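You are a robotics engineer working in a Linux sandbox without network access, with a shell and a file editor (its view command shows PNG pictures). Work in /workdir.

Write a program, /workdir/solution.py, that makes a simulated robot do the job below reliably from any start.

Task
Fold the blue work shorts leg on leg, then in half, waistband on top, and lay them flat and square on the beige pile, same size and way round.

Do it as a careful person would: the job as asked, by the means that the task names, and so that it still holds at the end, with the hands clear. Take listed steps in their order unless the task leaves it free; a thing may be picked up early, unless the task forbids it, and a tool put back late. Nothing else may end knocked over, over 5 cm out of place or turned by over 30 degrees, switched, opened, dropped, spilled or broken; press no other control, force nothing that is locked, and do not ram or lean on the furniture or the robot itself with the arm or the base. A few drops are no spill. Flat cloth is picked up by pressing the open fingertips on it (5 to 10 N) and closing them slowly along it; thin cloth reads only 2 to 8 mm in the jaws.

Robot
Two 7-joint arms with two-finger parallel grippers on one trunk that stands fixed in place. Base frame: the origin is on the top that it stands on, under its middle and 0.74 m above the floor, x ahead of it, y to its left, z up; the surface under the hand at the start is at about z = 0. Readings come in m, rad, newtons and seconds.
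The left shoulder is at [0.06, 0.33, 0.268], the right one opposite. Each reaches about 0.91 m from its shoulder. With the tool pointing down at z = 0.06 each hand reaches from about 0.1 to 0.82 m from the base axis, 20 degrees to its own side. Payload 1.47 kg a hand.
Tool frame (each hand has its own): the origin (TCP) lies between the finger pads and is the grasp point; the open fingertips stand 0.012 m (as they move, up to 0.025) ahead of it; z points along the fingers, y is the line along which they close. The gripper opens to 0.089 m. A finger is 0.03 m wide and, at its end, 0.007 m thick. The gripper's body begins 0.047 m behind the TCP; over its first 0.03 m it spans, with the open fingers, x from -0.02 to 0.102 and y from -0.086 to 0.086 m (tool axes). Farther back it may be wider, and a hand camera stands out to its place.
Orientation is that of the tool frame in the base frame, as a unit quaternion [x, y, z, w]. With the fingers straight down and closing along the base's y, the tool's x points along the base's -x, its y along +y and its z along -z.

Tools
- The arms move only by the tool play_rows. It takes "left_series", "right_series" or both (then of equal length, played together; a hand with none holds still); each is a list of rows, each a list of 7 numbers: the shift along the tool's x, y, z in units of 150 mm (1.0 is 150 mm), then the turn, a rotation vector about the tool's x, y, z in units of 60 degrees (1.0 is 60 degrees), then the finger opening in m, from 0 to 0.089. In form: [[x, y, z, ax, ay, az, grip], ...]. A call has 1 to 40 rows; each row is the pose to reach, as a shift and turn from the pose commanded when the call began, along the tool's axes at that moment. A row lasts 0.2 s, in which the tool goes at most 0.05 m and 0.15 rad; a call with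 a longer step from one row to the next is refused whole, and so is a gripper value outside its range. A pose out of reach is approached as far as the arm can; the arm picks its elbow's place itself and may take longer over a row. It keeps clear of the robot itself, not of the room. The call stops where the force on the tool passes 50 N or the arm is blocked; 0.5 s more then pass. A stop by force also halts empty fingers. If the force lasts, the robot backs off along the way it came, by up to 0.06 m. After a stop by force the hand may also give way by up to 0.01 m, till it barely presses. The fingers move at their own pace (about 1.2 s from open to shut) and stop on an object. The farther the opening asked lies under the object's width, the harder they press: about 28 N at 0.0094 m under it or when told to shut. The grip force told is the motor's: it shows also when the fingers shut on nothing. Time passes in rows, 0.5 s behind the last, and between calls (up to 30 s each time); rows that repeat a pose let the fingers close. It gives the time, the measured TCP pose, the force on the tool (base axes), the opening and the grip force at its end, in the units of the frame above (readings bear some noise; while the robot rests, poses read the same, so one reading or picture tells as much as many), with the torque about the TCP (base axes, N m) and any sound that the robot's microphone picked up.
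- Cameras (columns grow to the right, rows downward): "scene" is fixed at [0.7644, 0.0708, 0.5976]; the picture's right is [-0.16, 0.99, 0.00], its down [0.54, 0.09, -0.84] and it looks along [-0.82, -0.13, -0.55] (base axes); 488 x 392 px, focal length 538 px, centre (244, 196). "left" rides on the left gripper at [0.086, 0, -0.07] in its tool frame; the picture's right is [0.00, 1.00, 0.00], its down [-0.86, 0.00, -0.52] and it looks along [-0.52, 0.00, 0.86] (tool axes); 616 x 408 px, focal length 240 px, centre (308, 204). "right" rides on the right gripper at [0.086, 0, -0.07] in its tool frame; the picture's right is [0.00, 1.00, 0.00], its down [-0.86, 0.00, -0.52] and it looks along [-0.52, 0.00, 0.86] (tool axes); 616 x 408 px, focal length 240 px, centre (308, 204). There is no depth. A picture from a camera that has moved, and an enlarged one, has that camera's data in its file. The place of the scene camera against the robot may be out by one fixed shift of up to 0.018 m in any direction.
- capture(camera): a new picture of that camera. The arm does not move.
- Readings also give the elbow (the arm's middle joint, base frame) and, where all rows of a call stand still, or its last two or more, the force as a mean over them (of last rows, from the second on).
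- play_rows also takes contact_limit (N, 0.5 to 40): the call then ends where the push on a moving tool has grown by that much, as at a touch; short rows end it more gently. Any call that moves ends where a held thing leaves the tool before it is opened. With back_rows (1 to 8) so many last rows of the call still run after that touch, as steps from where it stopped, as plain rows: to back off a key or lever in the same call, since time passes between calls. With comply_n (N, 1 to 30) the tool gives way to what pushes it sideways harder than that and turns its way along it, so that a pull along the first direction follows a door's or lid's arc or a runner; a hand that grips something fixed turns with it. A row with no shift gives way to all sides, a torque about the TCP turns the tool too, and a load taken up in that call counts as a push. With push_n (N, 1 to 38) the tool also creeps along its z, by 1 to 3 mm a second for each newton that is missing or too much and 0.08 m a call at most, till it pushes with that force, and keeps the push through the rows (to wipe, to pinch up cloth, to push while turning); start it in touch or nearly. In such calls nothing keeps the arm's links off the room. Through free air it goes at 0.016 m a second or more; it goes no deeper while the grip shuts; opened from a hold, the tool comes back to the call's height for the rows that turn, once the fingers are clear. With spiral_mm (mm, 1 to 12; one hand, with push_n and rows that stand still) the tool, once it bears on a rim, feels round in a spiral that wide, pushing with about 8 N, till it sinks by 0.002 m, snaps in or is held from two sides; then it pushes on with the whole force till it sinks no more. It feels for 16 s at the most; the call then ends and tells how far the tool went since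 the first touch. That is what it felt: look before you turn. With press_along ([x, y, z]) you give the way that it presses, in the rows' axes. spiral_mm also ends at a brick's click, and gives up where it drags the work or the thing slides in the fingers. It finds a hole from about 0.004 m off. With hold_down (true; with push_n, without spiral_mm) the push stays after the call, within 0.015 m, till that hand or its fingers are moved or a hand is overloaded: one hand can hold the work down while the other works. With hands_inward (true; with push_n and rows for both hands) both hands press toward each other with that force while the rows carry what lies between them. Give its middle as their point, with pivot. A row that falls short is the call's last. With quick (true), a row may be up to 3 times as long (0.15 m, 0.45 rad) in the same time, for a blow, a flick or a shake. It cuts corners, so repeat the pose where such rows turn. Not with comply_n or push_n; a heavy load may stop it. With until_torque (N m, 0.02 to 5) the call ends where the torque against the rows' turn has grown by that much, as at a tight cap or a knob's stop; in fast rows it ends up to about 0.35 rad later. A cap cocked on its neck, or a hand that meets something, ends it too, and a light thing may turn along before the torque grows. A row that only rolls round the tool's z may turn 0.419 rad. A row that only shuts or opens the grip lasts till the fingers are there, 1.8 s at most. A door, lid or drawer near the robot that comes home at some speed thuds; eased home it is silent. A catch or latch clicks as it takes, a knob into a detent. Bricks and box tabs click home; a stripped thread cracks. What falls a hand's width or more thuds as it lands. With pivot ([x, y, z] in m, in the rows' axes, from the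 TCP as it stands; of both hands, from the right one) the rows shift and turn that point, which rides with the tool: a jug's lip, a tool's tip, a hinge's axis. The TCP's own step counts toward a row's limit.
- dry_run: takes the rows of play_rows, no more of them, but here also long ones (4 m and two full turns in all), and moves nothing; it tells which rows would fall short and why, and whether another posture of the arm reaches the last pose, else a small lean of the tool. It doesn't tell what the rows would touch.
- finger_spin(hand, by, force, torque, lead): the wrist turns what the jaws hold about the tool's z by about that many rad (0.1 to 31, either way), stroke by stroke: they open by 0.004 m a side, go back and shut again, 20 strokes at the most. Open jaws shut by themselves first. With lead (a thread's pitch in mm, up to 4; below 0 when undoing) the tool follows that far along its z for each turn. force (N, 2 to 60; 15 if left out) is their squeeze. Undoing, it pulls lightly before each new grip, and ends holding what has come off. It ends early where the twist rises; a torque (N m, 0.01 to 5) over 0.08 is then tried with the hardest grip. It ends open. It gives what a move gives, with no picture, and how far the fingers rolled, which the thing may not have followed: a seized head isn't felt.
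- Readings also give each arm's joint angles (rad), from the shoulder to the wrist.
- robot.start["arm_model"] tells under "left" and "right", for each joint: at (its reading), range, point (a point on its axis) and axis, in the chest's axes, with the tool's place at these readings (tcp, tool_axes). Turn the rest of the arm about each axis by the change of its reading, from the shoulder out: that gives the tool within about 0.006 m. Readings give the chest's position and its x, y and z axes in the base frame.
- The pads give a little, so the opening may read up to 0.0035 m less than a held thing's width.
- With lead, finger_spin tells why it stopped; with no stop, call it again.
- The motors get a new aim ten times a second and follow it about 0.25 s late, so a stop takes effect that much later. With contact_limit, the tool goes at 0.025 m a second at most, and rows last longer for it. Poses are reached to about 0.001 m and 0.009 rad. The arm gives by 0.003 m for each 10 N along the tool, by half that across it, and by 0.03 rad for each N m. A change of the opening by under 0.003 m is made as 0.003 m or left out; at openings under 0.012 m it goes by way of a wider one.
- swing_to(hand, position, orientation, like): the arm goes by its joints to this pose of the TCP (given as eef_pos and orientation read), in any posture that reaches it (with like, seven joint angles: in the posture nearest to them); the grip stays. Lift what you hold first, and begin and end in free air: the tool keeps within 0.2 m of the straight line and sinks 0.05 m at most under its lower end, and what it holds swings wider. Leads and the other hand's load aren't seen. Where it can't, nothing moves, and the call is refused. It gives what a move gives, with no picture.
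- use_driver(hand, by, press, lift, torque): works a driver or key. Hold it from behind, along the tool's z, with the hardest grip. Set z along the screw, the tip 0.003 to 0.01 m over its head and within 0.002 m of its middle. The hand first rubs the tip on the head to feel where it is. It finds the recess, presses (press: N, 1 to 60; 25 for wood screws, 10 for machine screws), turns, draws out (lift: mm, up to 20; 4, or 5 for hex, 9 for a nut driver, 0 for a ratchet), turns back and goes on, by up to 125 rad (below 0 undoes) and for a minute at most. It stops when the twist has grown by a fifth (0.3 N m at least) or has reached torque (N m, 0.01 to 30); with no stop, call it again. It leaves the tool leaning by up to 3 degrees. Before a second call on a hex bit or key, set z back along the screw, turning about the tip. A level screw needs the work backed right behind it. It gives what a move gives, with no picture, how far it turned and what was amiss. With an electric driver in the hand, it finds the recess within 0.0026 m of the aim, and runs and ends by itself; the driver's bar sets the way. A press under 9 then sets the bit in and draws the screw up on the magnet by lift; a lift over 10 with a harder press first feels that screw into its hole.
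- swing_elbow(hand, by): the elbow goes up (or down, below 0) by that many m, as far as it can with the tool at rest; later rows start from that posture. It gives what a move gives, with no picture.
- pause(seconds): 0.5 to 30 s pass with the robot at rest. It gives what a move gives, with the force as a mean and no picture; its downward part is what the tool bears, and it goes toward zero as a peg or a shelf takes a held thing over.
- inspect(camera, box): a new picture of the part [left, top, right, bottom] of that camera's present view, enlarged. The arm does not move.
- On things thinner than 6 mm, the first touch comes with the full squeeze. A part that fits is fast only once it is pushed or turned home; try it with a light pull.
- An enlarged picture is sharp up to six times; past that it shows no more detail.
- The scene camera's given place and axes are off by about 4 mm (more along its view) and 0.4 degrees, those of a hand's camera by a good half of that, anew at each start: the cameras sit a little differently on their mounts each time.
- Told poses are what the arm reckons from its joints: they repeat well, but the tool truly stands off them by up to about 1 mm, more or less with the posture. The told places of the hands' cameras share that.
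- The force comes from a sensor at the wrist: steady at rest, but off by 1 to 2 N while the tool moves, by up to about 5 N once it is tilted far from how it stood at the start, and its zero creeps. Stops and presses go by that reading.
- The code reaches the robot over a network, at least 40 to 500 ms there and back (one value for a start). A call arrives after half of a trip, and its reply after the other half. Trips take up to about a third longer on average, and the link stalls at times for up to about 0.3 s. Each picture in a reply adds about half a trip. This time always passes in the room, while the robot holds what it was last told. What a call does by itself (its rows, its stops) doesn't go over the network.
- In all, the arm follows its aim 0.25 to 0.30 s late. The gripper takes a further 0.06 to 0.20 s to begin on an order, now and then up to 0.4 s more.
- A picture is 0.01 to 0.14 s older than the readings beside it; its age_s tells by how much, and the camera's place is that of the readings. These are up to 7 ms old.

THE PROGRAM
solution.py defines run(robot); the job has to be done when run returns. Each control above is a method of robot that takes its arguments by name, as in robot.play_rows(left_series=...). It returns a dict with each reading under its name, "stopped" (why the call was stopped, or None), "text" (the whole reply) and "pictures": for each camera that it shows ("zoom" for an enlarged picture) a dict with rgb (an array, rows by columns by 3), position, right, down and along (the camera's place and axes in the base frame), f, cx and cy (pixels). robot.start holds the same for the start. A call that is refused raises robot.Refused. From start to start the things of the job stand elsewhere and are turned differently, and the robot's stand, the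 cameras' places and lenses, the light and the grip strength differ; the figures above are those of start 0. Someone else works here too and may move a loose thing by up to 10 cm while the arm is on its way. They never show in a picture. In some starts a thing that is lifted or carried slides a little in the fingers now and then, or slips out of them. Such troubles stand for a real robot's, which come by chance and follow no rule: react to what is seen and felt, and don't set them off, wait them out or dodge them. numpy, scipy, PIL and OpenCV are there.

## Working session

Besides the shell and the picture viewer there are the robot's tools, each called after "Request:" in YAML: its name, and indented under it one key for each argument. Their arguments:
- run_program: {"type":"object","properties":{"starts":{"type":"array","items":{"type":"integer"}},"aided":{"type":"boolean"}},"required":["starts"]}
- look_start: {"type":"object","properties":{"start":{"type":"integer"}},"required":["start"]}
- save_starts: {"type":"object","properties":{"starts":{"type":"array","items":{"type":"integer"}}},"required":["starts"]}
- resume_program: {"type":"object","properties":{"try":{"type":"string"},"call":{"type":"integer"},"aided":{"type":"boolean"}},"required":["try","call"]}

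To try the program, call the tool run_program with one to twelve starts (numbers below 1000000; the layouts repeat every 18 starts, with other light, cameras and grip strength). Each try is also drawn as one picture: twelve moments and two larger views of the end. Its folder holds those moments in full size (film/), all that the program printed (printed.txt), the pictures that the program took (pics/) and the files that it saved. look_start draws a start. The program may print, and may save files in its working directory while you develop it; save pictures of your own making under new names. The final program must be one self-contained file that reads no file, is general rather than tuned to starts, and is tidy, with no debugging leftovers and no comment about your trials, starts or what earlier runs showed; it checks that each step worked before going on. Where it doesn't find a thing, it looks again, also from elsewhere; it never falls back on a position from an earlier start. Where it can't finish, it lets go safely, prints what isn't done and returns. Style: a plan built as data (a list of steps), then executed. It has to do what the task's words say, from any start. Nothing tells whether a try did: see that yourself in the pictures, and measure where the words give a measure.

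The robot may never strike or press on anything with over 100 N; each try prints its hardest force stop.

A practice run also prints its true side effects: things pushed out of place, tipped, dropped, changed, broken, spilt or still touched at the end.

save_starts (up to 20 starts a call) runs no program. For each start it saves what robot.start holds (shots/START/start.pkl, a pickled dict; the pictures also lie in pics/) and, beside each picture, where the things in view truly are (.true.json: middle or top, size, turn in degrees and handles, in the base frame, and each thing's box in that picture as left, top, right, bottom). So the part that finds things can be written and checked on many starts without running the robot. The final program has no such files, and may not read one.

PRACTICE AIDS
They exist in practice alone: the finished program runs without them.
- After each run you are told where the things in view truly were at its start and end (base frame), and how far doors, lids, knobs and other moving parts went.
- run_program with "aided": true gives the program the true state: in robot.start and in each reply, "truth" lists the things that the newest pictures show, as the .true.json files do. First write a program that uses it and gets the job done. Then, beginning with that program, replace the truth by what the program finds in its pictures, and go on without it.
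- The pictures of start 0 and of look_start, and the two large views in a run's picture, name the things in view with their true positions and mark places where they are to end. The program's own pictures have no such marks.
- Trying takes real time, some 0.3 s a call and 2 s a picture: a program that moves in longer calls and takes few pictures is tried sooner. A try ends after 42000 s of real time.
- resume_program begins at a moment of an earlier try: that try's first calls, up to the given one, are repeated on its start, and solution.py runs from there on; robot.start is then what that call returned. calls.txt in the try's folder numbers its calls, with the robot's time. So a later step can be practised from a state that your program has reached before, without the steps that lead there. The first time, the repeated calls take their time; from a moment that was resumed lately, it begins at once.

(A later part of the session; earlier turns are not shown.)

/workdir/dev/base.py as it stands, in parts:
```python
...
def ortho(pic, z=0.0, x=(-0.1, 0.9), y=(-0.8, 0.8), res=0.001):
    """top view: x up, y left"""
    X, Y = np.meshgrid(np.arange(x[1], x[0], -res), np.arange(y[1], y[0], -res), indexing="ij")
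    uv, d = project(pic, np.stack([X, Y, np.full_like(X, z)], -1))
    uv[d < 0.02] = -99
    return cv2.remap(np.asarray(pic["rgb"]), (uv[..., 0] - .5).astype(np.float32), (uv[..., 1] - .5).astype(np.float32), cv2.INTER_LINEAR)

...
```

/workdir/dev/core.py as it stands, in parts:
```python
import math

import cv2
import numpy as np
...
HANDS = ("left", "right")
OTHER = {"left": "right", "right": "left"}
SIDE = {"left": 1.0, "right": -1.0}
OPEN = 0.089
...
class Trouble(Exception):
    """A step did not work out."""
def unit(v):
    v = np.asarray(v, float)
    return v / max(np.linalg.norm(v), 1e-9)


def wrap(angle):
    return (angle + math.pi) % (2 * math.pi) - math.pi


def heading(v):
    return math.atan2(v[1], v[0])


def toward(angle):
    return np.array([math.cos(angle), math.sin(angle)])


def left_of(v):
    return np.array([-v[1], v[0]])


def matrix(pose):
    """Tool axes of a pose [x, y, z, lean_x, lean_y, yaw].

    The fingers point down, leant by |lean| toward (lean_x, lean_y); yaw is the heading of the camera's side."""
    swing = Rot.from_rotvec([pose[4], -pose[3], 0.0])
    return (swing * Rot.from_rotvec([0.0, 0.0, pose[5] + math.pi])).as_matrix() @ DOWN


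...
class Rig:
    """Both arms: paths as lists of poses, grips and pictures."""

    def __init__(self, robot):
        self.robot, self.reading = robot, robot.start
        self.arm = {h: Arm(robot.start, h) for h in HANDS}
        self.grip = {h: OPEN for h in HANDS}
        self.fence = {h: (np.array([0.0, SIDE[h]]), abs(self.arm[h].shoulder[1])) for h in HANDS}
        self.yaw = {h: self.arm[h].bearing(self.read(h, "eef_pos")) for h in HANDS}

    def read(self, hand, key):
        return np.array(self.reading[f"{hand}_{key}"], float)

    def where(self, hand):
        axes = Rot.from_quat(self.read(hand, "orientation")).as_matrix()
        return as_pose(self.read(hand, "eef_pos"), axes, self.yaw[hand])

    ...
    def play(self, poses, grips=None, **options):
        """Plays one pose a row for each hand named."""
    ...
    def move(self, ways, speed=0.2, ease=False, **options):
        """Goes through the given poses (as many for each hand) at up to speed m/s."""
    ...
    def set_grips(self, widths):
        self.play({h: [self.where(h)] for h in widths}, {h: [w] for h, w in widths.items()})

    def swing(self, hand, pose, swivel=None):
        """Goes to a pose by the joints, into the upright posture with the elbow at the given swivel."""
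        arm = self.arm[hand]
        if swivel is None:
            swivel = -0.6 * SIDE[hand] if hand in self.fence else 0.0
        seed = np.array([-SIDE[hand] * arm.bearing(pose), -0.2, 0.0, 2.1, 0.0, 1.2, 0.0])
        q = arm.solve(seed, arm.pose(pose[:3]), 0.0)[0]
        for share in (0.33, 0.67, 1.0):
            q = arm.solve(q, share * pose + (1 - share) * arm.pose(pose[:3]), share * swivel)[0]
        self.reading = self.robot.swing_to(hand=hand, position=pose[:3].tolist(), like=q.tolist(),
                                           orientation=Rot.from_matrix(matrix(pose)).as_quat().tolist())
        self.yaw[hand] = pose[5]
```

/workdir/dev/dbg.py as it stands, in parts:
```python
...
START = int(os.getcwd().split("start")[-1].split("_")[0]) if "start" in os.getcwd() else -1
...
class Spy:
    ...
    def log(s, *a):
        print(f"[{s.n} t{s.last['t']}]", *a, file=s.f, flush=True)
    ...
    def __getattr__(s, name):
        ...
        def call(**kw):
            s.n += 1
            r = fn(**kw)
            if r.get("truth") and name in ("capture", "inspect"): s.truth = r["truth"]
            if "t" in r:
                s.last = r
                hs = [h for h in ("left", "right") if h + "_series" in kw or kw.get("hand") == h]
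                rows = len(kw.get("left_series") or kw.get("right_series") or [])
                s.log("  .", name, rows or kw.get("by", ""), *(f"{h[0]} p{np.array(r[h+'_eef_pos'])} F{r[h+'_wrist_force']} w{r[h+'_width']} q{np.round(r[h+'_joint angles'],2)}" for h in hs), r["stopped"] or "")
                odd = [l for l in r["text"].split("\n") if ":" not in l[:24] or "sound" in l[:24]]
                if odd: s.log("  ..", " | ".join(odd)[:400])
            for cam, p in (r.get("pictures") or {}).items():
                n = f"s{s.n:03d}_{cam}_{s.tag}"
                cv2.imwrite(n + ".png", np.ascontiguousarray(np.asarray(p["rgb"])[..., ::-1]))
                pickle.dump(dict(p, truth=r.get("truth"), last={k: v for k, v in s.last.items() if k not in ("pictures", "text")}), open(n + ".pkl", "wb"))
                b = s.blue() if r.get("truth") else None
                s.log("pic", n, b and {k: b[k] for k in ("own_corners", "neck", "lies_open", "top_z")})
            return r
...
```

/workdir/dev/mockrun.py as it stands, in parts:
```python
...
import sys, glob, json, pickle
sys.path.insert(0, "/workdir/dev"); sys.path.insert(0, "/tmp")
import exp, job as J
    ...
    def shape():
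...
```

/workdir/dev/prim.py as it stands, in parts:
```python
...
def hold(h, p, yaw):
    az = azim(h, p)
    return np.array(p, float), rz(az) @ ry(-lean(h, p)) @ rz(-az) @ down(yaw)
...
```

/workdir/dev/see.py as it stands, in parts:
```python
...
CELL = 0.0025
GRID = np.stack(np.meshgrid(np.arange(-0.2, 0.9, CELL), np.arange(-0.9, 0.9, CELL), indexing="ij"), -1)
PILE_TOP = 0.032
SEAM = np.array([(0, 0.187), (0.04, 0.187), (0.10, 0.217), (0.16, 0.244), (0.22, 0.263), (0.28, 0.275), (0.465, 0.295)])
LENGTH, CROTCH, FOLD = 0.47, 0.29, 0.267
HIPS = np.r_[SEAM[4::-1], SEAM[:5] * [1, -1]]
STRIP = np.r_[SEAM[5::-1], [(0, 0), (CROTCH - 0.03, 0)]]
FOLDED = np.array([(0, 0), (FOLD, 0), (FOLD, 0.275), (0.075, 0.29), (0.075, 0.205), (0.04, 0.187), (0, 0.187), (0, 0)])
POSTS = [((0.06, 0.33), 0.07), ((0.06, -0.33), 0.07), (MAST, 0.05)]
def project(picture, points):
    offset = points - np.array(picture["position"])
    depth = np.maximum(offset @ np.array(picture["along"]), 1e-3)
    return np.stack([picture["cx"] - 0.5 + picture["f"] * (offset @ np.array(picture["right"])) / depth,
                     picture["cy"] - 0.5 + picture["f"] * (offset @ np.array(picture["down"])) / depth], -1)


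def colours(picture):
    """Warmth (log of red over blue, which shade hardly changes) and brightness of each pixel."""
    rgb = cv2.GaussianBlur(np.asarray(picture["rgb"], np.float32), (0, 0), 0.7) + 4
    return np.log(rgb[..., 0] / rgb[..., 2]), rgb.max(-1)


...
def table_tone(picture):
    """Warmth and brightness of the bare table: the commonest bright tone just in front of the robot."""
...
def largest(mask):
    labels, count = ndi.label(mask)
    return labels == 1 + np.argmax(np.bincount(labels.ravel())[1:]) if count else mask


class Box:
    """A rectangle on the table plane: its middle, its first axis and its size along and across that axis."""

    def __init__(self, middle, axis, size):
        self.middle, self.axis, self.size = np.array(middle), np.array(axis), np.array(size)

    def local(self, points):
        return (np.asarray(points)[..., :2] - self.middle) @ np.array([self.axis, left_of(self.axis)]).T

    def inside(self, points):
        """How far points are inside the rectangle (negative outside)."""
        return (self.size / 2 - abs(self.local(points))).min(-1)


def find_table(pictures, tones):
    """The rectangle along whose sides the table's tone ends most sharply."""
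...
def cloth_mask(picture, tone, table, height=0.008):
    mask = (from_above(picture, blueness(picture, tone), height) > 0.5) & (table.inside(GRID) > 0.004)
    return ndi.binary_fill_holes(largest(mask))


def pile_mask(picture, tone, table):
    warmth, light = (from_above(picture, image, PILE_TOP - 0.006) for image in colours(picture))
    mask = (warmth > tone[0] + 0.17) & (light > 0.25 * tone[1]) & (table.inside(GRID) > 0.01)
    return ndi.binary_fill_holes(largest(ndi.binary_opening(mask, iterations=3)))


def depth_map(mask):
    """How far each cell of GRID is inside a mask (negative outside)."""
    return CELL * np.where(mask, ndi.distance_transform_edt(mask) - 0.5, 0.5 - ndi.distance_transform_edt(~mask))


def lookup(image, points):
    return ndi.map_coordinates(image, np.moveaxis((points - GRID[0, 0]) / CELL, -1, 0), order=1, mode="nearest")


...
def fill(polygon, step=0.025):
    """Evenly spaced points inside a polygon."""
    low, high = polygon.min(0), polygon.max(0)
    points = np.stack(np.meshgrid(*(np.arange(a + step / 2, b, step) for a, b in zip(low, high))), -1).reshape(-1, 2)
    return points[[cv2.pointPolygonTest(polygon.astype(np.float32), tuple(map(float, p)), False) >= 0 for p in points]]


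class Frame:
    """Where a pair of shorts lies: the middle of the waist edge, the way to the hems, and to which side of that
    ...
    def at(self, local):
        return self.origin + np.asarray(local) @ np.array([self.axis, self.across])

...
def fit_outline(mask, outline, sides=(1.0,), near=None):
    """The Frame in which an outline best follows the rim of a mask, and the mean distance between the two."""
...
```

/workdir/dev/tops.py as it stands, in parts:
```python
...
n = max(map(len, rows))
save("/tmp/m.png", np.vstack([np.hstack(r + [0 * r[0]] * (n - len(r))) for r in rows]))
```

```bash
cd /workdir; cat > dev/job.py <<'E'
from see import *

TIPS = 0.025
CAMERA = np.array([0.086, 0.0, -0.07])
WAIST = SEAM[0, 1]
FLAT = np.r_[SEAM, [(LENGTH, 0.045), (CROTCH, 0.0), (LENGTH, -0.045)], SEAM[::-1] * [1, -1]]


def handed(origin, angle):
    """A Frame whose second coordinate counts toward the left hand's side."""
    return Frame(origin, angle, 1.0 if math.cos(angle) > 0 else -1.0)


def inward(mask, tip):
    points = GRID[mask]
    near = points[np.linalg.norm(points - tip, axis=1) < 0.06]
    return unit((near if len(near) else points).mean(0) - tip)


class Job:
    def __init__(self, robot):
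        self.rig = Rig(robot)
        self.arm = self.rig.arm
        self.held = set()
        self.picks = 0

    def note(self, *a):
        pass

    # ------------------------------------------------------------ looking
    def view_pose(self, xy, height, pitch=0.28):
        pose = np.r_[xy, height, pitch, 0.0, 0.0]
        pose[:3] -= matrix(pose) @ CAMERA
        return pose

    def look_round(self):
        rig = self.rig
        order = sorted(HANDS, key=lambda h: SIDE[h] * rig.where(h)[1])
        rig.swing_both({h: self.view_pose([0.43, 0.16 * SIDE[h]], 0.57, 0.3) for h in order})
        pictures = {h: rig.picture(h) for h in HANDS}
        self.tone = {h: table_tone(p) for h, p in pictures.items()}
        self.table = find_table(pictures, self.tone)
        fits = [fit_outline(pile_mask(p, self.tone[h], self.table), FOLDED, (1.0, -1.0)) for h, p in pictures.items()]
        self.pile, misfit = min(fits, key=lambda fit: fit[1])
        if misfit > 0.012:
            raise Trouble("the beige pile is not in view")
        middle = self.pile_box().middle
        self.near = "left" if middle[1] > 0 else "right"
        self.free = OTHER[self.near]
        k = int(np.argmax(self.table.size))
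        along = [self.table.axis, left_of(self.table.axis)][k]
        along = along * np.sign(along @ (middle - self.table.middle))
        limit = along @ self.table.middle + self.table.size[k] / 2 - 0.08
        rig.fence = {h: (along, limit) for h in HANDS if limit - along @ self.arm[h].shoulder[:2] < 0.2}
        points = GRID[::8, ::8].reshape(-1, 2)
        points = points[(points[:, 0] > 0.3) & (abs(points[:, 1]) < 0.31)]
        room = np.minimum(self.table.inside(points), -self.pile_box().inside(points))
        self.spot = points[room > room.max() - 0.02].mean(0) + [0.04, 0.0]
        self.mask = cloth_mask(pictures[self.free], self.tone[self.free], self.table, 0.03)
        self.note("round", self.table.middle, self.table.size, self.pile.origin, self.pile.angle, self.pile.side, self.spot, rig.fence)
        rig.swing_both({self.near: self.pile_view()})

    def pile_box(self):
        return Box(self.pile.at((FOLD / 2, 0.147)), self.pile.axis, (FOLD, 0.295))

    def pile_view(self):
        return self.view_pose(self.pile_box().middle + [0.06, -0.03 * SIDE[self.near]], 0.47, 0.22)

    def survey(self, about=None):
        """Lifts the empty hands and looks down on the shorts with one and on the pile with the other."""
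        rig, near, free = self.rig, self.near, self.free
        about = self.spot if about is None else about
        goals = {near: self.pile_view(), free: self.view_pose([np.clip(about[0] + 0.02, 0.35, 0.5), np.clip(about[1], -0.3, 0.3)], 0.68)}
        goals[free][1] -= SIDE[near] * max(0.3 - SIDE[near] * (goals[near][1] - goals[free][1]), 0)
        low = {h: [np.r_[p[:2], 0.14, p[3:]]] for h in HANDS if (p := rig.where(h))[2] < 0.13}
        if low:
            rig.move(low, 0.22)
        rig.swing_both(goals)
        self.pictures = {h: rig.picture(h) for h in (free, near)}
        self.mask = cloth_mask(self.pictures[free], self.tone[free], self.table)
        pile, misfit = fit_outline(pile_mask(self.pictures[near], self.tone[near], self.table), FOLDED, (self.pile.side,))
        if misfit < 0.008:
            self.pile = pile
        self.note("survey", self.mask.sum() * CELL ** 2, self.pile.origin, self.pile.angle, misfit)

    def find_hips(self):
        hips, misfit = fit_outline(self.mask, HIPS)
        self.note("hips", misfit, hips and (hips.origin, hips.angle))
        if misfit > 0.008 or abs(hips.axis[0]) < 0.4:
            raise Trouble("the waistband does not lie flat")
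        return handed(hips.origin, hips.angle)

    # ------------------------------------------------------------ grasping
    def reach(self, hand, point):
        return np.linalg.norm(np.asarray(point)[..., :2] - self.arm[hand].shoulder[:2], axis=-1)

    def closing_yaw(self, hand, point, direction):
        bearing = self.arm[hand].bearing(point)
        return bearing + wrap(2 * (heading(direction) + math.pi / 2 - bearing)) / 2

    def floor(self, point):
        return PILE_TOP if self.pile_box().inside(point) > -0.03 else 0.0

    def pinch(self, spots, width=0.05, above=0.008, force=6):
        """Presses open fingertips on the cloth and closes them along it. spots: hand -> (point, way to close)."""
        rig, ways = self.rig, {}
        for hand, (point, direction) in spots.items():
            rig.grip[hand] = width
            yaw = self.closing_yaw(hand, point, direction)
            ways[hand] = [self.arm[hand].pose([*point, z + self.floor(point)], yaw) for z in (0.1, TIPS + above)]
        rig.move({h: w[:1] for h, w in ways.items()}, 0.45)
        rig.move({h: w[1:] for h, w in ways.items()}, 0.15)
        widths = width * np.array([1, 1, 0.67, 0.33, 0])
        rig.play({h: [rig.where(h)] * len(widths) for h in spots}, {h: widths for h in spots}, push_n=force)
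        self.note("pinch", {h: (rig.read(h, "eef_pos"), 1000 * rig.read(h, "width")) for h in spots})
        if any(rig.read(h, "width") < 0.001 for h in spots):
            self.release(spots)
            raise Trouble("the pinch caught nothing")
        self.held |= set(spots)

    def check_hold(self):
        if any(self.rig.read(h, "width") < 0.001 for h in self.held):
            raise Trouble("the cloth slipped out")

    def release(self, hands, width=0.05, sweep=None):
        """Opens the fingers; a sweep (hand -> shift) strokes flat what stood up between them."""
        self.held -= set(hands)
        self.rig.set_grips({h: width for h in hands})
        if sweep:
            self.rig.move({h: [self.rig.where(h) + np.r_[shift, 0, 0, 0, 0]] for h, shift in sweep.items()}, 0.1)

    # ------------------------------------------------------------ unfolding in the air
    def hang_pose(self, hand, height=0.86, yaw=None):
        shoulder = self.arm[hand].shoulder[:2]
        out = self.spot - shoulder
        return self.arm[hand].pose([*(shoulder + unit(out) * np.clip(np.linalg.norm(out), 0.36, 0.6)), height], yaw)

    def side_pose(self, hand, point, lean=1.5):
        return np.r_[point, 0.0, -SIDE[hand] * lean, SIDE[hand] * math.pi / 2]

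    def pick_up(self):
        """Lifts the heap by a broad outlying lobe; each further time another lobe is favoured."""
        rig = self.rig
        if self.mask.sum() * CELL ** 2 < 0.01:
            raise Trouble("the blue shorts are not in view")
        depth = depth_map(self.mask)
        inner = min(0.045, 0.6 * depth.max()) if self.picks == 0 else 0.02
        points = GRID[depth > inner]
        out = points - GRID[self.mask].mean(0)
        score = np.linalg.norm(out, axis=1) + 0.3 * min(self.picks, 1) * out @ toward(2.4 * self.picks)
        score -= 5 * np.maximum(0.05 - self.table.inside(points), 0)
        scores = {h: score - 5 * np.maximum(abs(self.reach(h, points) - 0.44) - 0.26, 0) - 0.15 * (h == self.near) for h in HANDS}
        hand = max(HANDS, key=lambda h: scores[h].max())
        point = points[scores[hand].argmax()]
        self.picks += 1
        self.make_room(hand, point)
        rig.swing_both({hand: self.arm[hand].pose([*point, 0.2])})
        self.pinch({hand: (point, left_of(point - self.arm[hand].shoulder[:2]))}, above=0.015)
        self.hoist(hand, 0.8)

    def make_room(self, hand, point):
        """Takes the other hand aside if it is near a point that this one has to reach."""
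        other = OTHER[hand]
        pose = self.rig.where(other)
        if SIDE[other] * (pose[1] - point[1]) < 0.24:
            y = np.clip(point[1] + 0.3 * SIDE[other], -0.55, 0.55)
            self.rig.move({other: [self.arm[other].pose([0.42, y, np.clip(pose[2], 0.2, 0.3)])]}, 0.4)

    def hoist(self, hand, height):
        up, top = self.rig.where(hand), self.hang_pose(hand, height)
        up[2] = min(up[2] + 0.1, height)
        self.make_room(hand, top)
        self.rig.move({hand: [up, self.arm[hand].pose([*top[:2], max(0.5, up[2])]), top]}, 0.3, ease=True)
        self.check_hold()

    def find_tip(self, hand, height):
        """The lowest point of the hanging cloth, carved out of side views of the free hand's camera."""
        rig, top = self.rig, self.rig.where(OTHER[hand])
        axis = top[:2] + 0.02 * top[3:5]
        voxels = np.stack(np.meshgrid(*(np.arange(c - 0.17, c + 0.17, 0.005) for c in axis),
                                      np.arange(0.08, top[2] - 0.25, 0.005), indexing="ij"), -1).astype(np.float32)
        seen, empty = np.zeros(voxels.shape[:3], int), np.zeros(voxels.shape[:3], bool)

        def carve():
            picture = rig.picture(hand)
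            state = np.pad(silhouette(picture, self.tone[hand]), 1)
            pixels = np.rint(project(picture, voxels)).astype(int) + 1
            state = state[np.clip(pixels[..., 1], 0, len(state) - 1), np.clip(pixels[..., 0], 0, state.shape[1] - 1)]
            seen[state > 0] += 1
            empty[state < 0] = True

        def lowest():
            solid = largest((seen >= 2) & ~empty)
            if solid.sum() < 100:
                return None
            bottom = np.flatnonzero(solid.any((0, 1)))[0]
            labels = ndi.label(solid[..., bottom:bottom + 6])[0]
            tip = labels == np.bincount(labels[..., 0][labels[..., 0] > 0]).argmax()
            return np.r_[voxels[..., bottom:bottom + 6, :][tip].mean(0)[:2], voxels[0, 0, bottom, 2]]

        rig.grip[hand] = OPEN
        for shift in (0.19, -0.06):
            rig.move({hand: [self.side_pose(hand, [axis[0] + shift, axis[1] + 0.25 * SIDE[hand], height], 1.25)]}, 0.4)
            carve()
        tip = lowest()
        self.note("tip1", tip)
        if tip is None:
            return None
        rig.move({hand: [self.side_pose(hand, [tip[0], axis[1] + 0.25 * SIDE[hand], tip[2] + 0.02], 1.4),
                         self.side_pose(hand, tip + [0.0, 0.14 * SIDE[hand], 0.0])]}, 0.3)
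        carve()
        return lowest()

    def take_lowest(self, hand, height):
        """Brings the jaws up round the lowest point of the hanging cloth and shuts them. Tells whether they hold."""
        rig, side = self.rig, SIDE[hand]
        tip = self.find_tip(hand, height)
        self.note("tip2", tip)
        if tip is None:
            return False
        rig.move({hand: [self.side_pose(hand, tip + [0.0, y * side, z]) for y, z in ((0.09, -0.03), (-0.008, -0.03), (-0.008, 0.026))]}, 0.15)
        rig.set_grips({hand: 0.0})
        self.note("took", 1000 * rig.read(hand, "width"))
        if rig.read(hand, "width") > 0.001:
            self.held.add(hand)
            return True
        rig.grip[hand] = OPEN
        rig.move({hand: [self.side_pose(hand, tip + [0.0, 0.22 * side, 0.03])]}, 0.3)
        return False

    def hand_over(self, hand):
        """hand holds the lowest corner: it goes up while the other comes down and lets go."""
        rig, other = self.rig, OTHER[hand]
        top, low, high = self.hang_pose(hand), rig.where(hand), rig.where(other)
        middle = (low[:3] + high[:3]) / 2
        aside = np.array([0.0, 0.14 * SIDE[hand], 0.0])
        rig.move({hand: [self.side_pose(hand, middle + aside, 1.35), top],
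                  other: [self.arm[other].pose(middle - aside), self.side_pose(other, top[:3] - 1.5 * aside - [0, 0, 0.25], 0.6)]}, 0.3, ease=True)
        self.check_hold()
        self.release([other], OPEN)

    def span(self):
        return np.linalg.norm(self.rig.where("left")[:3] - self.rig.where("right")[:3])

    def hang_by_hems(self):
        """Takes the lowest corner again and again until the hands hold the two corners that are farthest apart."""
        if not self.held:
            self.pick_up()
        drop, misses = 0.4, 0
        for _ in range(7):
            self.check_hold()
            holder, = self.held
            if self.take_lowest(OTHER[holder], self.rig.where(holder)[2] - drop):
                self.note("span", self.span())
                if self.span() > 0.605:
                    return
                self.hand_over(OTHER[holder])
                drop = 0.53
            else:
                misses += 1
                top = self.rig.where(holder)
                top[5] = self.arm[holder].bearing(top) + (1.1, -1.1, 0.0)[misses % 3 - 1]
                self.rig.move({holder: [top]}, 0.15, ease=True)
        raise Trouble("the hem corners were not found")

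    # ------------------------------------------------------------ laying out
    def place(self, about, half, body, spots):
        """Where to lay cloth held 2 * half wide so that it trails roughly along the heading about: on the table, off
        the pile and the robot, and with the spots (place on the cloth, hands, need for bare table) in reach."""
        best, pile = (-np.inf, None), self.pile_box()
        origins = GRID[::6, ::6].reshape(-1, 2)
        origins = origins[(origins[:, 0] > 0.1) & (origins[:, 0] < 0.66) & (abs(origins[:, 1]) < 0.4)]
        for turn in np.radians(np.arange(-50, 51, 10)):
            turned = handed(np.zeros(2), about + turn)
            cloth = origins[:, None] + turned.at(body)
            posts = np.min([np.linalg.norm(cloth - c, axis=-1) - r for c, r in POSTS], axis=0)
            score = (0.7 * (self.table.inside(cloth) > 0) - 3.0 * (pile.inside(cloth) > -0.01) - 8.0 * (posts < 0.02)).mean(1)
            for local, hands, weight in spots + [((0, SIDE[h] * half), [h], 0.0) for h in HANDS]:
                point = origins + turned.at(local)
                score -= weight * (np.maximum(0.05 - self.table.inside(point), 0) + np.maximum(0.06 + pile.inside(point), 0))
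                for hand in hands:
                    out = self.reach(hand, point)
                    score -= 10 * (np.maximum(0.18 - out, 0) + np.maximum(out - (0.68 if weight else 0.76), 0)) + np.maximum(0.22 - out, 0)
                    score -= 3 * np.maximum(0.17 - point[:, 0], 0) * np.clip(SIDE[hand] * -point[:, 1] / 0.1 + 1, 0, 1)
            for hand in HANDS:
                score -= 2 * np.maximum(self.reach(hand, origins + turned.at((0.38, SIDE[hand] * half))) - 0.7, 0)
            score -= 0.2 * abs(turn)
            if score.max() > best[0]:
                best = (score.max(), handed(origins[score.argmax()], about + turn))
        self.note("place", best[0], best[1].origin, best[1].angle)
        return best[1]

    def pair(self, frame, along, half, height):
        """Poses for both hands on a level line across a handed Frame, each turned to that line as in self.turns."""
        return {h: self.arm[h].pose([*frame.at((along, SIDE[h] * half)), height], heading(frame.across) + self.turns[h]) for h in HANDS}

    def keep_turns(self):
        line = heading(self.rig.where("left")[:2] - self.rig.where("right")[:2])
        self.turns = {h: self.rig.where(h)[5] - line for h in HANDS}

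    def move_pairs(self, pairs, speed, **options):
        self.rig.move({h: [p[h] for p in pairs] for h in HANDS}, speed, **options)
        self.check_hold()

    def lift(self, goal):
        """Lifts what both hands have pinched to a pair of poses."""
        up = {h: self.rig.where(h) + [0, 0, 0.08, 0, 0, 0] for h in HANDS}
        via = {h: self.arm[h].pose([*(goal[h][:2] + up[h][:2]) / 2, 0.65 * goal[h][2]], (goal[h][5] + up[h][5]) / 2) for h in HANDS}
        self.move_pairs([up, via, goal], 0.25, ease=True)

    def tension(self, frame):
        return (self.rig.read("right", "wrist_force") - self.rig.read("left", "wrist_force"))[:2] @ frame.across / 2

    def stretch(self, frame, along, half, height, most):
        """Parts the hands until the cloth between them is taut; gives half their distance."""
        while half < most and self.tension(frame) < 2.5:
            half += 0.01
            self.move_pairs([self.pair(frame, along, half, height)], 0.1)
            self.note("stretch", half, self.tension(frame))
        return half - 0.002 * max(self.tension(frame) - 2.5, 0)

    def lay(self, frame, half, depth, sweep):
        """Draws the cloth that hangs depth deep between the hands onto the table, so that it trails along frame."""
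        start = depth + 0.08
        while not all(0.17 < self.reach(h, p := frame.at((start, SIDE[h] * half))) < 0.74 and p[0] > 0.15 for h in HANDS) and start > 0.25:
            start -= 0.01
        end = max(self.floor(frame.at((0, s * half))) for s in (-1, 1)) + TIPS + 0.012
        self.move_pairs([self.pair(frame, start, half, depth + 0.05)], 0.25, ease=True)
        self.move_pairs([self.pair(frame, along, half, z) for along, z in
                         ((start - 0.04, min(start - 0.1, depth)), (0.12, 0.05 + end), (0, end))], 0.2, ease=True)
        self.release(HANDS, sweep={h: -sweep * frame.axis for h in HANDS} if sweep else None)

    def spread_by_hems(self):
        rig = self.rig
        body = fill(np.array([(0, 0.32), (0.36, 0.17), (0.36, -0.17), (0, -0.32)]))
        frame = self.place(0.0, 0.32, body, [((0.35, s * 0.17), [h], 8) for h, s in SIDE.items()] + [((0, s * 0.3), [], 2) for s in (-1, 1)])
        half = self.span() / 2 - 0.03
        self.turns = {h: 0.8 * SIDE[h] - math.pi / 2 for h in HANDS}
        goal = self.pair(frame, 0.24, half - 0.02, 0.46)
        via = {h: (goal[h] + rig.where(h)) / 2 for h in HANDS}
        for h in HANDS:
            via[h][2] = 0.75 * goal[h][2] + 0.25 * rig.where(h)[2]
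        self.move_pairs([via, goal, self.pair(frame, 0.24, half, 0.46)], 0.3, ease=True)
        half = self.stretch(frame, 0.24, half, 0.46, 0.37)
        self.lay(frame, half - 0.003, 0.38, 0.0)
        self.survey(frame.at((0.2, 0)))
        self.find_hips()

    def lay_by_waist(self):
        hips = self.find_hips()
        ways = {h: unit(hips.axis - self.diagonal * SIDE[h] * hips.across) for h in HANDS}
        self.pinch({h: (hips.at((0.018, SIDE[h] * (WAIST - 0.018))), ways[h]) for h in HANDS}, self.waist_width)
        self.keep_turns()
        seams = np.sign(self.pile.across[1])
        mover, other = ("right", "left") if seams > 0 else ("left", "right")
        spots = [((0.02, -0.17), [mover], 8), ((0.02, 0.17), [mover], 4), ((0.25, -0.26), [mover], 4), ((0.43, 0.26), [mover], 0),
                 ((0.25, 0.0), [mover], 8), ((0.26, 0.27), [other], 12)]
        frame = self.place(0.0 if self.pile.axis[0] > 0 else math.pi, 0.17, fill(FLAT), [((s, w * seams), h, k) for (s, w), h, k in spots])
        half, height = self.span() / 2 - 0.012, LENGTH + 0.07
        self.lift(self.pair(frame, 0.2, half, height))
        half = self.stretch(frame, 0.2, half, height, 0.22)
        self.note("hang")
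        self.lay(frame, half, LENGTH, self.sweep)
        self.survey(frame.at((0.15, 0)))
        hips = self.find_hips()
        body = hips.at(fill(FLAT))
        covered = lookup(depth_map(self.mask), body[self.table.inside(body) > 0.02]) > -0.015
        self.note("covered", covered.mean())
        if covered.mean() < 0.95:
            raise Trouble("the legs do not lie flat")
        self.shorts = Frame(hips.origin, hips.angle, self.pile.side)
        self.mover = mover

    # ------------------------------------------------------------ folding
    def turn_over(self, tip, way, goal, goal_way):
        """Pinches the corner at tip and takes it over in an arc to goal; the ways point from the corner into the cloth."""
        rig, hand = self.rig, self.mover
        self.make_room(hand, goal)
        self.pinch({hand: (tip + 0.018 * way, way)}, self.page_width)
        start, end = rig.where(hand), goal + 0.024 * goal_way
        turn = wrap(2 * (heading(goal_way) - heading(way))) / 2
        if abs(start[5] + turn - self.arm[hand].bearing(end)) > 2.2:
            turn -= math.copysign(math.pi, turn)
        radius = np.linalg.norm(end - start[:2]) / 2
        path = []
        for share in np.linspace(0, 1, 9)[1:]:
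            point = start[:2] + (end - start[:2]) * (1 - math.cos(math.pi * share)) / 2
            path.append(self.arm[hand].pose([*point, TIPS + 0.018 + 0.85 * radius * math.sin(math.pi * share)], start[5] + share * turn))
        rig.move({hand: path}, 0.15, ease=True)
        self.check_hold()
        self.release([hand], sweep={hand: -self.sweep * goal_way} if self.sweep else None)
        self.survey(self.shorts.at((0.15, 0)))

    def fold_legs(self):
        shorts = self.shorts
        self.turn_over(shorts.at((0.018, -WAIST)), shorts.across, shorts.at((0.018, WAIST)), -shorts.across)
        points = GRID[self.mask]
        tip = points[np.argmin(shorts.local(points) @ [0.15, 1.0])]
        self.note("hem", shorts.local(tip))
        self.turn_over(tip, inward(self.mask, tip), shorts.at(SEAM[-1]), -unit(shorts.axis + shorts.across))
        strip, misfit = fit_outline(self.mask, STRIP, (shorts.side,), shorts)
        self.note("strip", misfit, shorts.local(strip.origin), strip.angle - shorts.angle)
        if misfit > self.strip_limit:
            raise Trouble("the legs do not lie on each other")
        self.shorts = strip

    def fold_onto_pile(self):
        """Lifts the shorts at the line of the fold, so that both halves hang together, and lays them on the pile."""
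        rig, shorts, pile = self.rig, self.shorts, self.pile
        line = FOLD - 0.017
        local = shorts.local(GRID[self.mask])
        edges = np.percentile(local[abs(local[:, 0] - line) < 0.015, 1], [0.5, 99.5])
        self.note("edges", edges)
        ends = dict(zip((self.mover, OTHER[self.mover]), edges + [self.fold_inset, -self.fold_inset]))
        way = shorts.axis if self.fold_along else shorts.across
        self.pinch({h: (shorts.at((line, w)), way) for h, w in ends.items()}, self.fold_width, 0.012, self.fold_force)
        self.keep_turns()
        half = self.span() / 2
        here = handed(shorts.at((line, edges.mean())), shorts.angle)
        there = handed(pile.at((0.0, np.ptp(edges) / 2)), pile.angle)
        top = PILE_TOP + TIPS
        self.move_pairs([self.pair(here, 0.0, half, top + line + 0.04)], 0.15, ease=True)
        self.note("hang", self.tension(here))
        self.move_pairs([self.pair(there, -0.025, half, top + line + 0.03)], 0.15, ease=True)
        self.note("hang", self.tension(there))
        self.move_pairs([self.pair(there, s, half, top + h) for s, h in
                         ((0.02, line - 0.03), (line - 0.04, 0.06), (line, 0.018))], 0.12, ease=True)
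        self.release(HANDS, sweep={h: self.fold_sweep * SIDE[h] * there.across for h in HANDS} if self.fold_sweep else None)
        self.survey()
        self.check_result()

    def check_result(self):
        mask = cloth_mask(self.pictures[self.near], self.tone[self.near], self.table, PILE_TOP + 0.012)
        local = self.pile.local(GRID[mask])
        self.note("result", np.percentile(local, [0.2, 99.8], axis=0).T.ravel(), mask.sum() * CELL ** 2, fit_outline(mask, FOLDED, (self.pile.side,), self.pile)[1])

    # ------------------------------------------------------------ after trouble
    def recover(self):
        """Gets from any state to one from which a step of the plan can begin, and gives that step."""
        rig = self.rig
        lost = {h for h in self.held if rig.read(h, "width") < 0.001}
        if len(self.held - lost) == 2:
            lost = {min(HANDS, key=lambda h: rig.where(h)[2] - 0.1 * (h == self.near))}
        if lost:
            self.release(lost, OPEN)
        if self.held:
            self.hoist(*self.held, 0.86)
            return Job.hang_by_hems
        self.survey()
        try:
            self.find_hips()
        except Trouble:
            return Job.hang_by_hems
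        return Job.lay_by_waist


PLAN = [
    ("unfold the shorts in the air", Job.hang_by_hems),
    ("spread them with the waistband flat", Job.spread_by_hems),
    ("lay them flat by the waistband", Job.lay_by_waist),
    ("fold leg on leg", Job.fold_legs),
    ("fold in half and lay them on the pile", Job.fold_onto_pile),
]
E
python3 - <<'E'
s=open('/workdir/dev/see.py').read()
s=s.replace('''class Box:''','''def silhouette(picture, tone):
    """For each pixel: 1 on the hanging cloth, -1 beside it, and 0 where the camera's own fingers may hide it."""
    warmth, light = colours(picture)
    blue = largest(ndi.binary_opening((warmth < tone[0] - 0.25) & (light > 0.06 * tone[1]), iterations=2))
    blue = ndi.binary_dilation(ndi.binary_fill_holes(blue), iterations=2)
    hidden = light < 0.35 * tone[1]
    hidden[:int(picture["cy"] + 0.08 * picture["f"])] = False
    hidden = ndi.binary_dilation(ndi.binary_opening(hidden & ~blue, iterations=2), iterations=5)
    return np.where(blue, 1, np.where(hidden, 0, -1))


class Box:''')
open('/workdir/dev/see.py','w').write(s)
s=open('/workdir/dev/core.py').read()
s+='''
    def swing_both(self, goals):
        """Swings the hands to their poses one after the other, and goes straight where no such way is found."""
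        waiting = {h: p for h, p in goals.items() if np.linalg.norm(p - self.where(h)) > 0.03}
        for hand in 2 * list(waiting):
            if hand in waiting:
                with suppress(self.robot.Refused):
                    self.swing(hand, waiting[hand])
                    del waiting[hand]
        if waiting:
            self.move({h: [p] for h, p in waiting.items()}, 0.3)
'''
s=s.replace("import math\n","import math\nfrom contextlib import suppress\n",1).replace("swivel = -0.6 * SIDE[hand] if hand in self.fence else 0.0","swivel = -0.58 * SIDE[hand] if hand in self.fence else 0.0")
open('/workdir/dev/core.py','w').write(s)
E
cat > dev/exp.py <<'E'
from job import *
from dbg import *
VAR = {}
BASE = dict(diagonal=0.0, waist_width=0.05, sweep=0.04, page_width=0.05, strip_limit=0.03, fold_inset=0.019, fold_along=False, fold_width=0.05, fold_force=8, fold_sweep=0.0)
exec(open("/workdir/dev/variants.py").read())
class Dev(Job):
    def note(self, *a):
        self.spy.log(*a)
        if a[0] == "hang": self.rig.picture("scene")
        if a[0] == "survey": self.save()
    def save(self):
        d = {k: v for k, v in self.__dict__.items() if k not in ("rig", "arm", "spy", "pictures")}
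        d["rig"] = {k: v for k, v in self.rig.__dict__.items() if k != "robot"}
        if getattr(self.spy, "n", None): pickle.dump(d, open(f"state{self.spy.n:03d}.pk", "wb"))
def run(robot, dry=False):
    spy = robot if dry == "mock" else Spy(robot)
    try: main(spy)
    except Exception: spy.log(traceback.format_exc()); print(traceback.format_exc())
def main(spy):
    job = Dev(spy); job.spy = spy
    job.__dict__.update(BASE); job.__dict__.update(VAR.get(START, {})); spy.log("variant", VAR.get(START, {}))
    def tag(t): spy.tag = t; spy.log("==", t)
    tag("round"); job.look_round()
    steps = [s for _, s in PLAN]; k = 0
    while k < len(steps):
        try:
            if k < 0:
                tag("recover"); k = steps.index(job.recover())
            tag(["hang", "wide", "waist", "legs", "pile"][k]); steps[k](job); k += 1
        except Trouble as e:
            spy.log("TROUBLE", e)
            if spy.last["t"] > LIMIT: break
            k = -1
    spy.log("end", spy.truth)
E
cat > dev/variants.py <<'E'
LIMIT = 150
E
cat > /tmp/p3.py <<'E'
import sys,glob,pickle,json,time; sys.path.insert(0,'/workdir/dev')
from job import *
from base import ortho
ims=[]
for d in sorted(glob.glob('/workdir/runs/011_*')):
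    st=int(d.split('start')[1])
    pics={h:pickle.load(open(glob.glob(f'{d}/s00[34]_{h}_round.pkl')[0],'rb')) for h in HANDS}
    tone={h:table_tone(p) for h,p in pics.items()}; table=find_table(pics,tone)
    h='left' if st==90 else 'right'
    mask=cloth_mask(pics[h],tone[h],table,0.03); depth=depth_map(mask); c=GRID[mask].mean(0)
    r=0.001; X=(c[0]-0.22,c[0]+0.22); Y=(c[1]-0.22,c[1]+0.22)
    im=np.clip(ortho(pics[h],0.03,X,Y,r)*1.3,0,255).astype(np.uint8)[:438,:438].copy()
    for inner,col in ((0.035,(255,255,0)),(0.045,(255,0,0)),(0.055,(0,255,0))):
        P=GRID[depth>inner]; p=P[np.argmax(np.linalg.norm(P-c,axis=1))]
        cv2.circle(im,(int((Y[1]-p[1])/r),int((X[1]-p[0])/r)),5,col,-1)
    l=[l for l in open(d+'/log.txt') if '] pinch' in l][0]; p=eval(l[l.index('array([')+6:l.index('])')+1])
    cv2.circle(im,(int((Y[1]-p[1])/r),int((X[1]-p[0])/r)),8,(255,255,255),2); cv2.putText(im,str(st),(5,20),0,0.7,(255,0,0),2)
    ims.append(im)
cv2.imwrite('/tmp/m.png',np.vstack([np.hstack(ims[:3]),np.hstack(ims[3:])])[...,::-1])
E
python3 /tmp/p3.py
```

```text
(no output)
```

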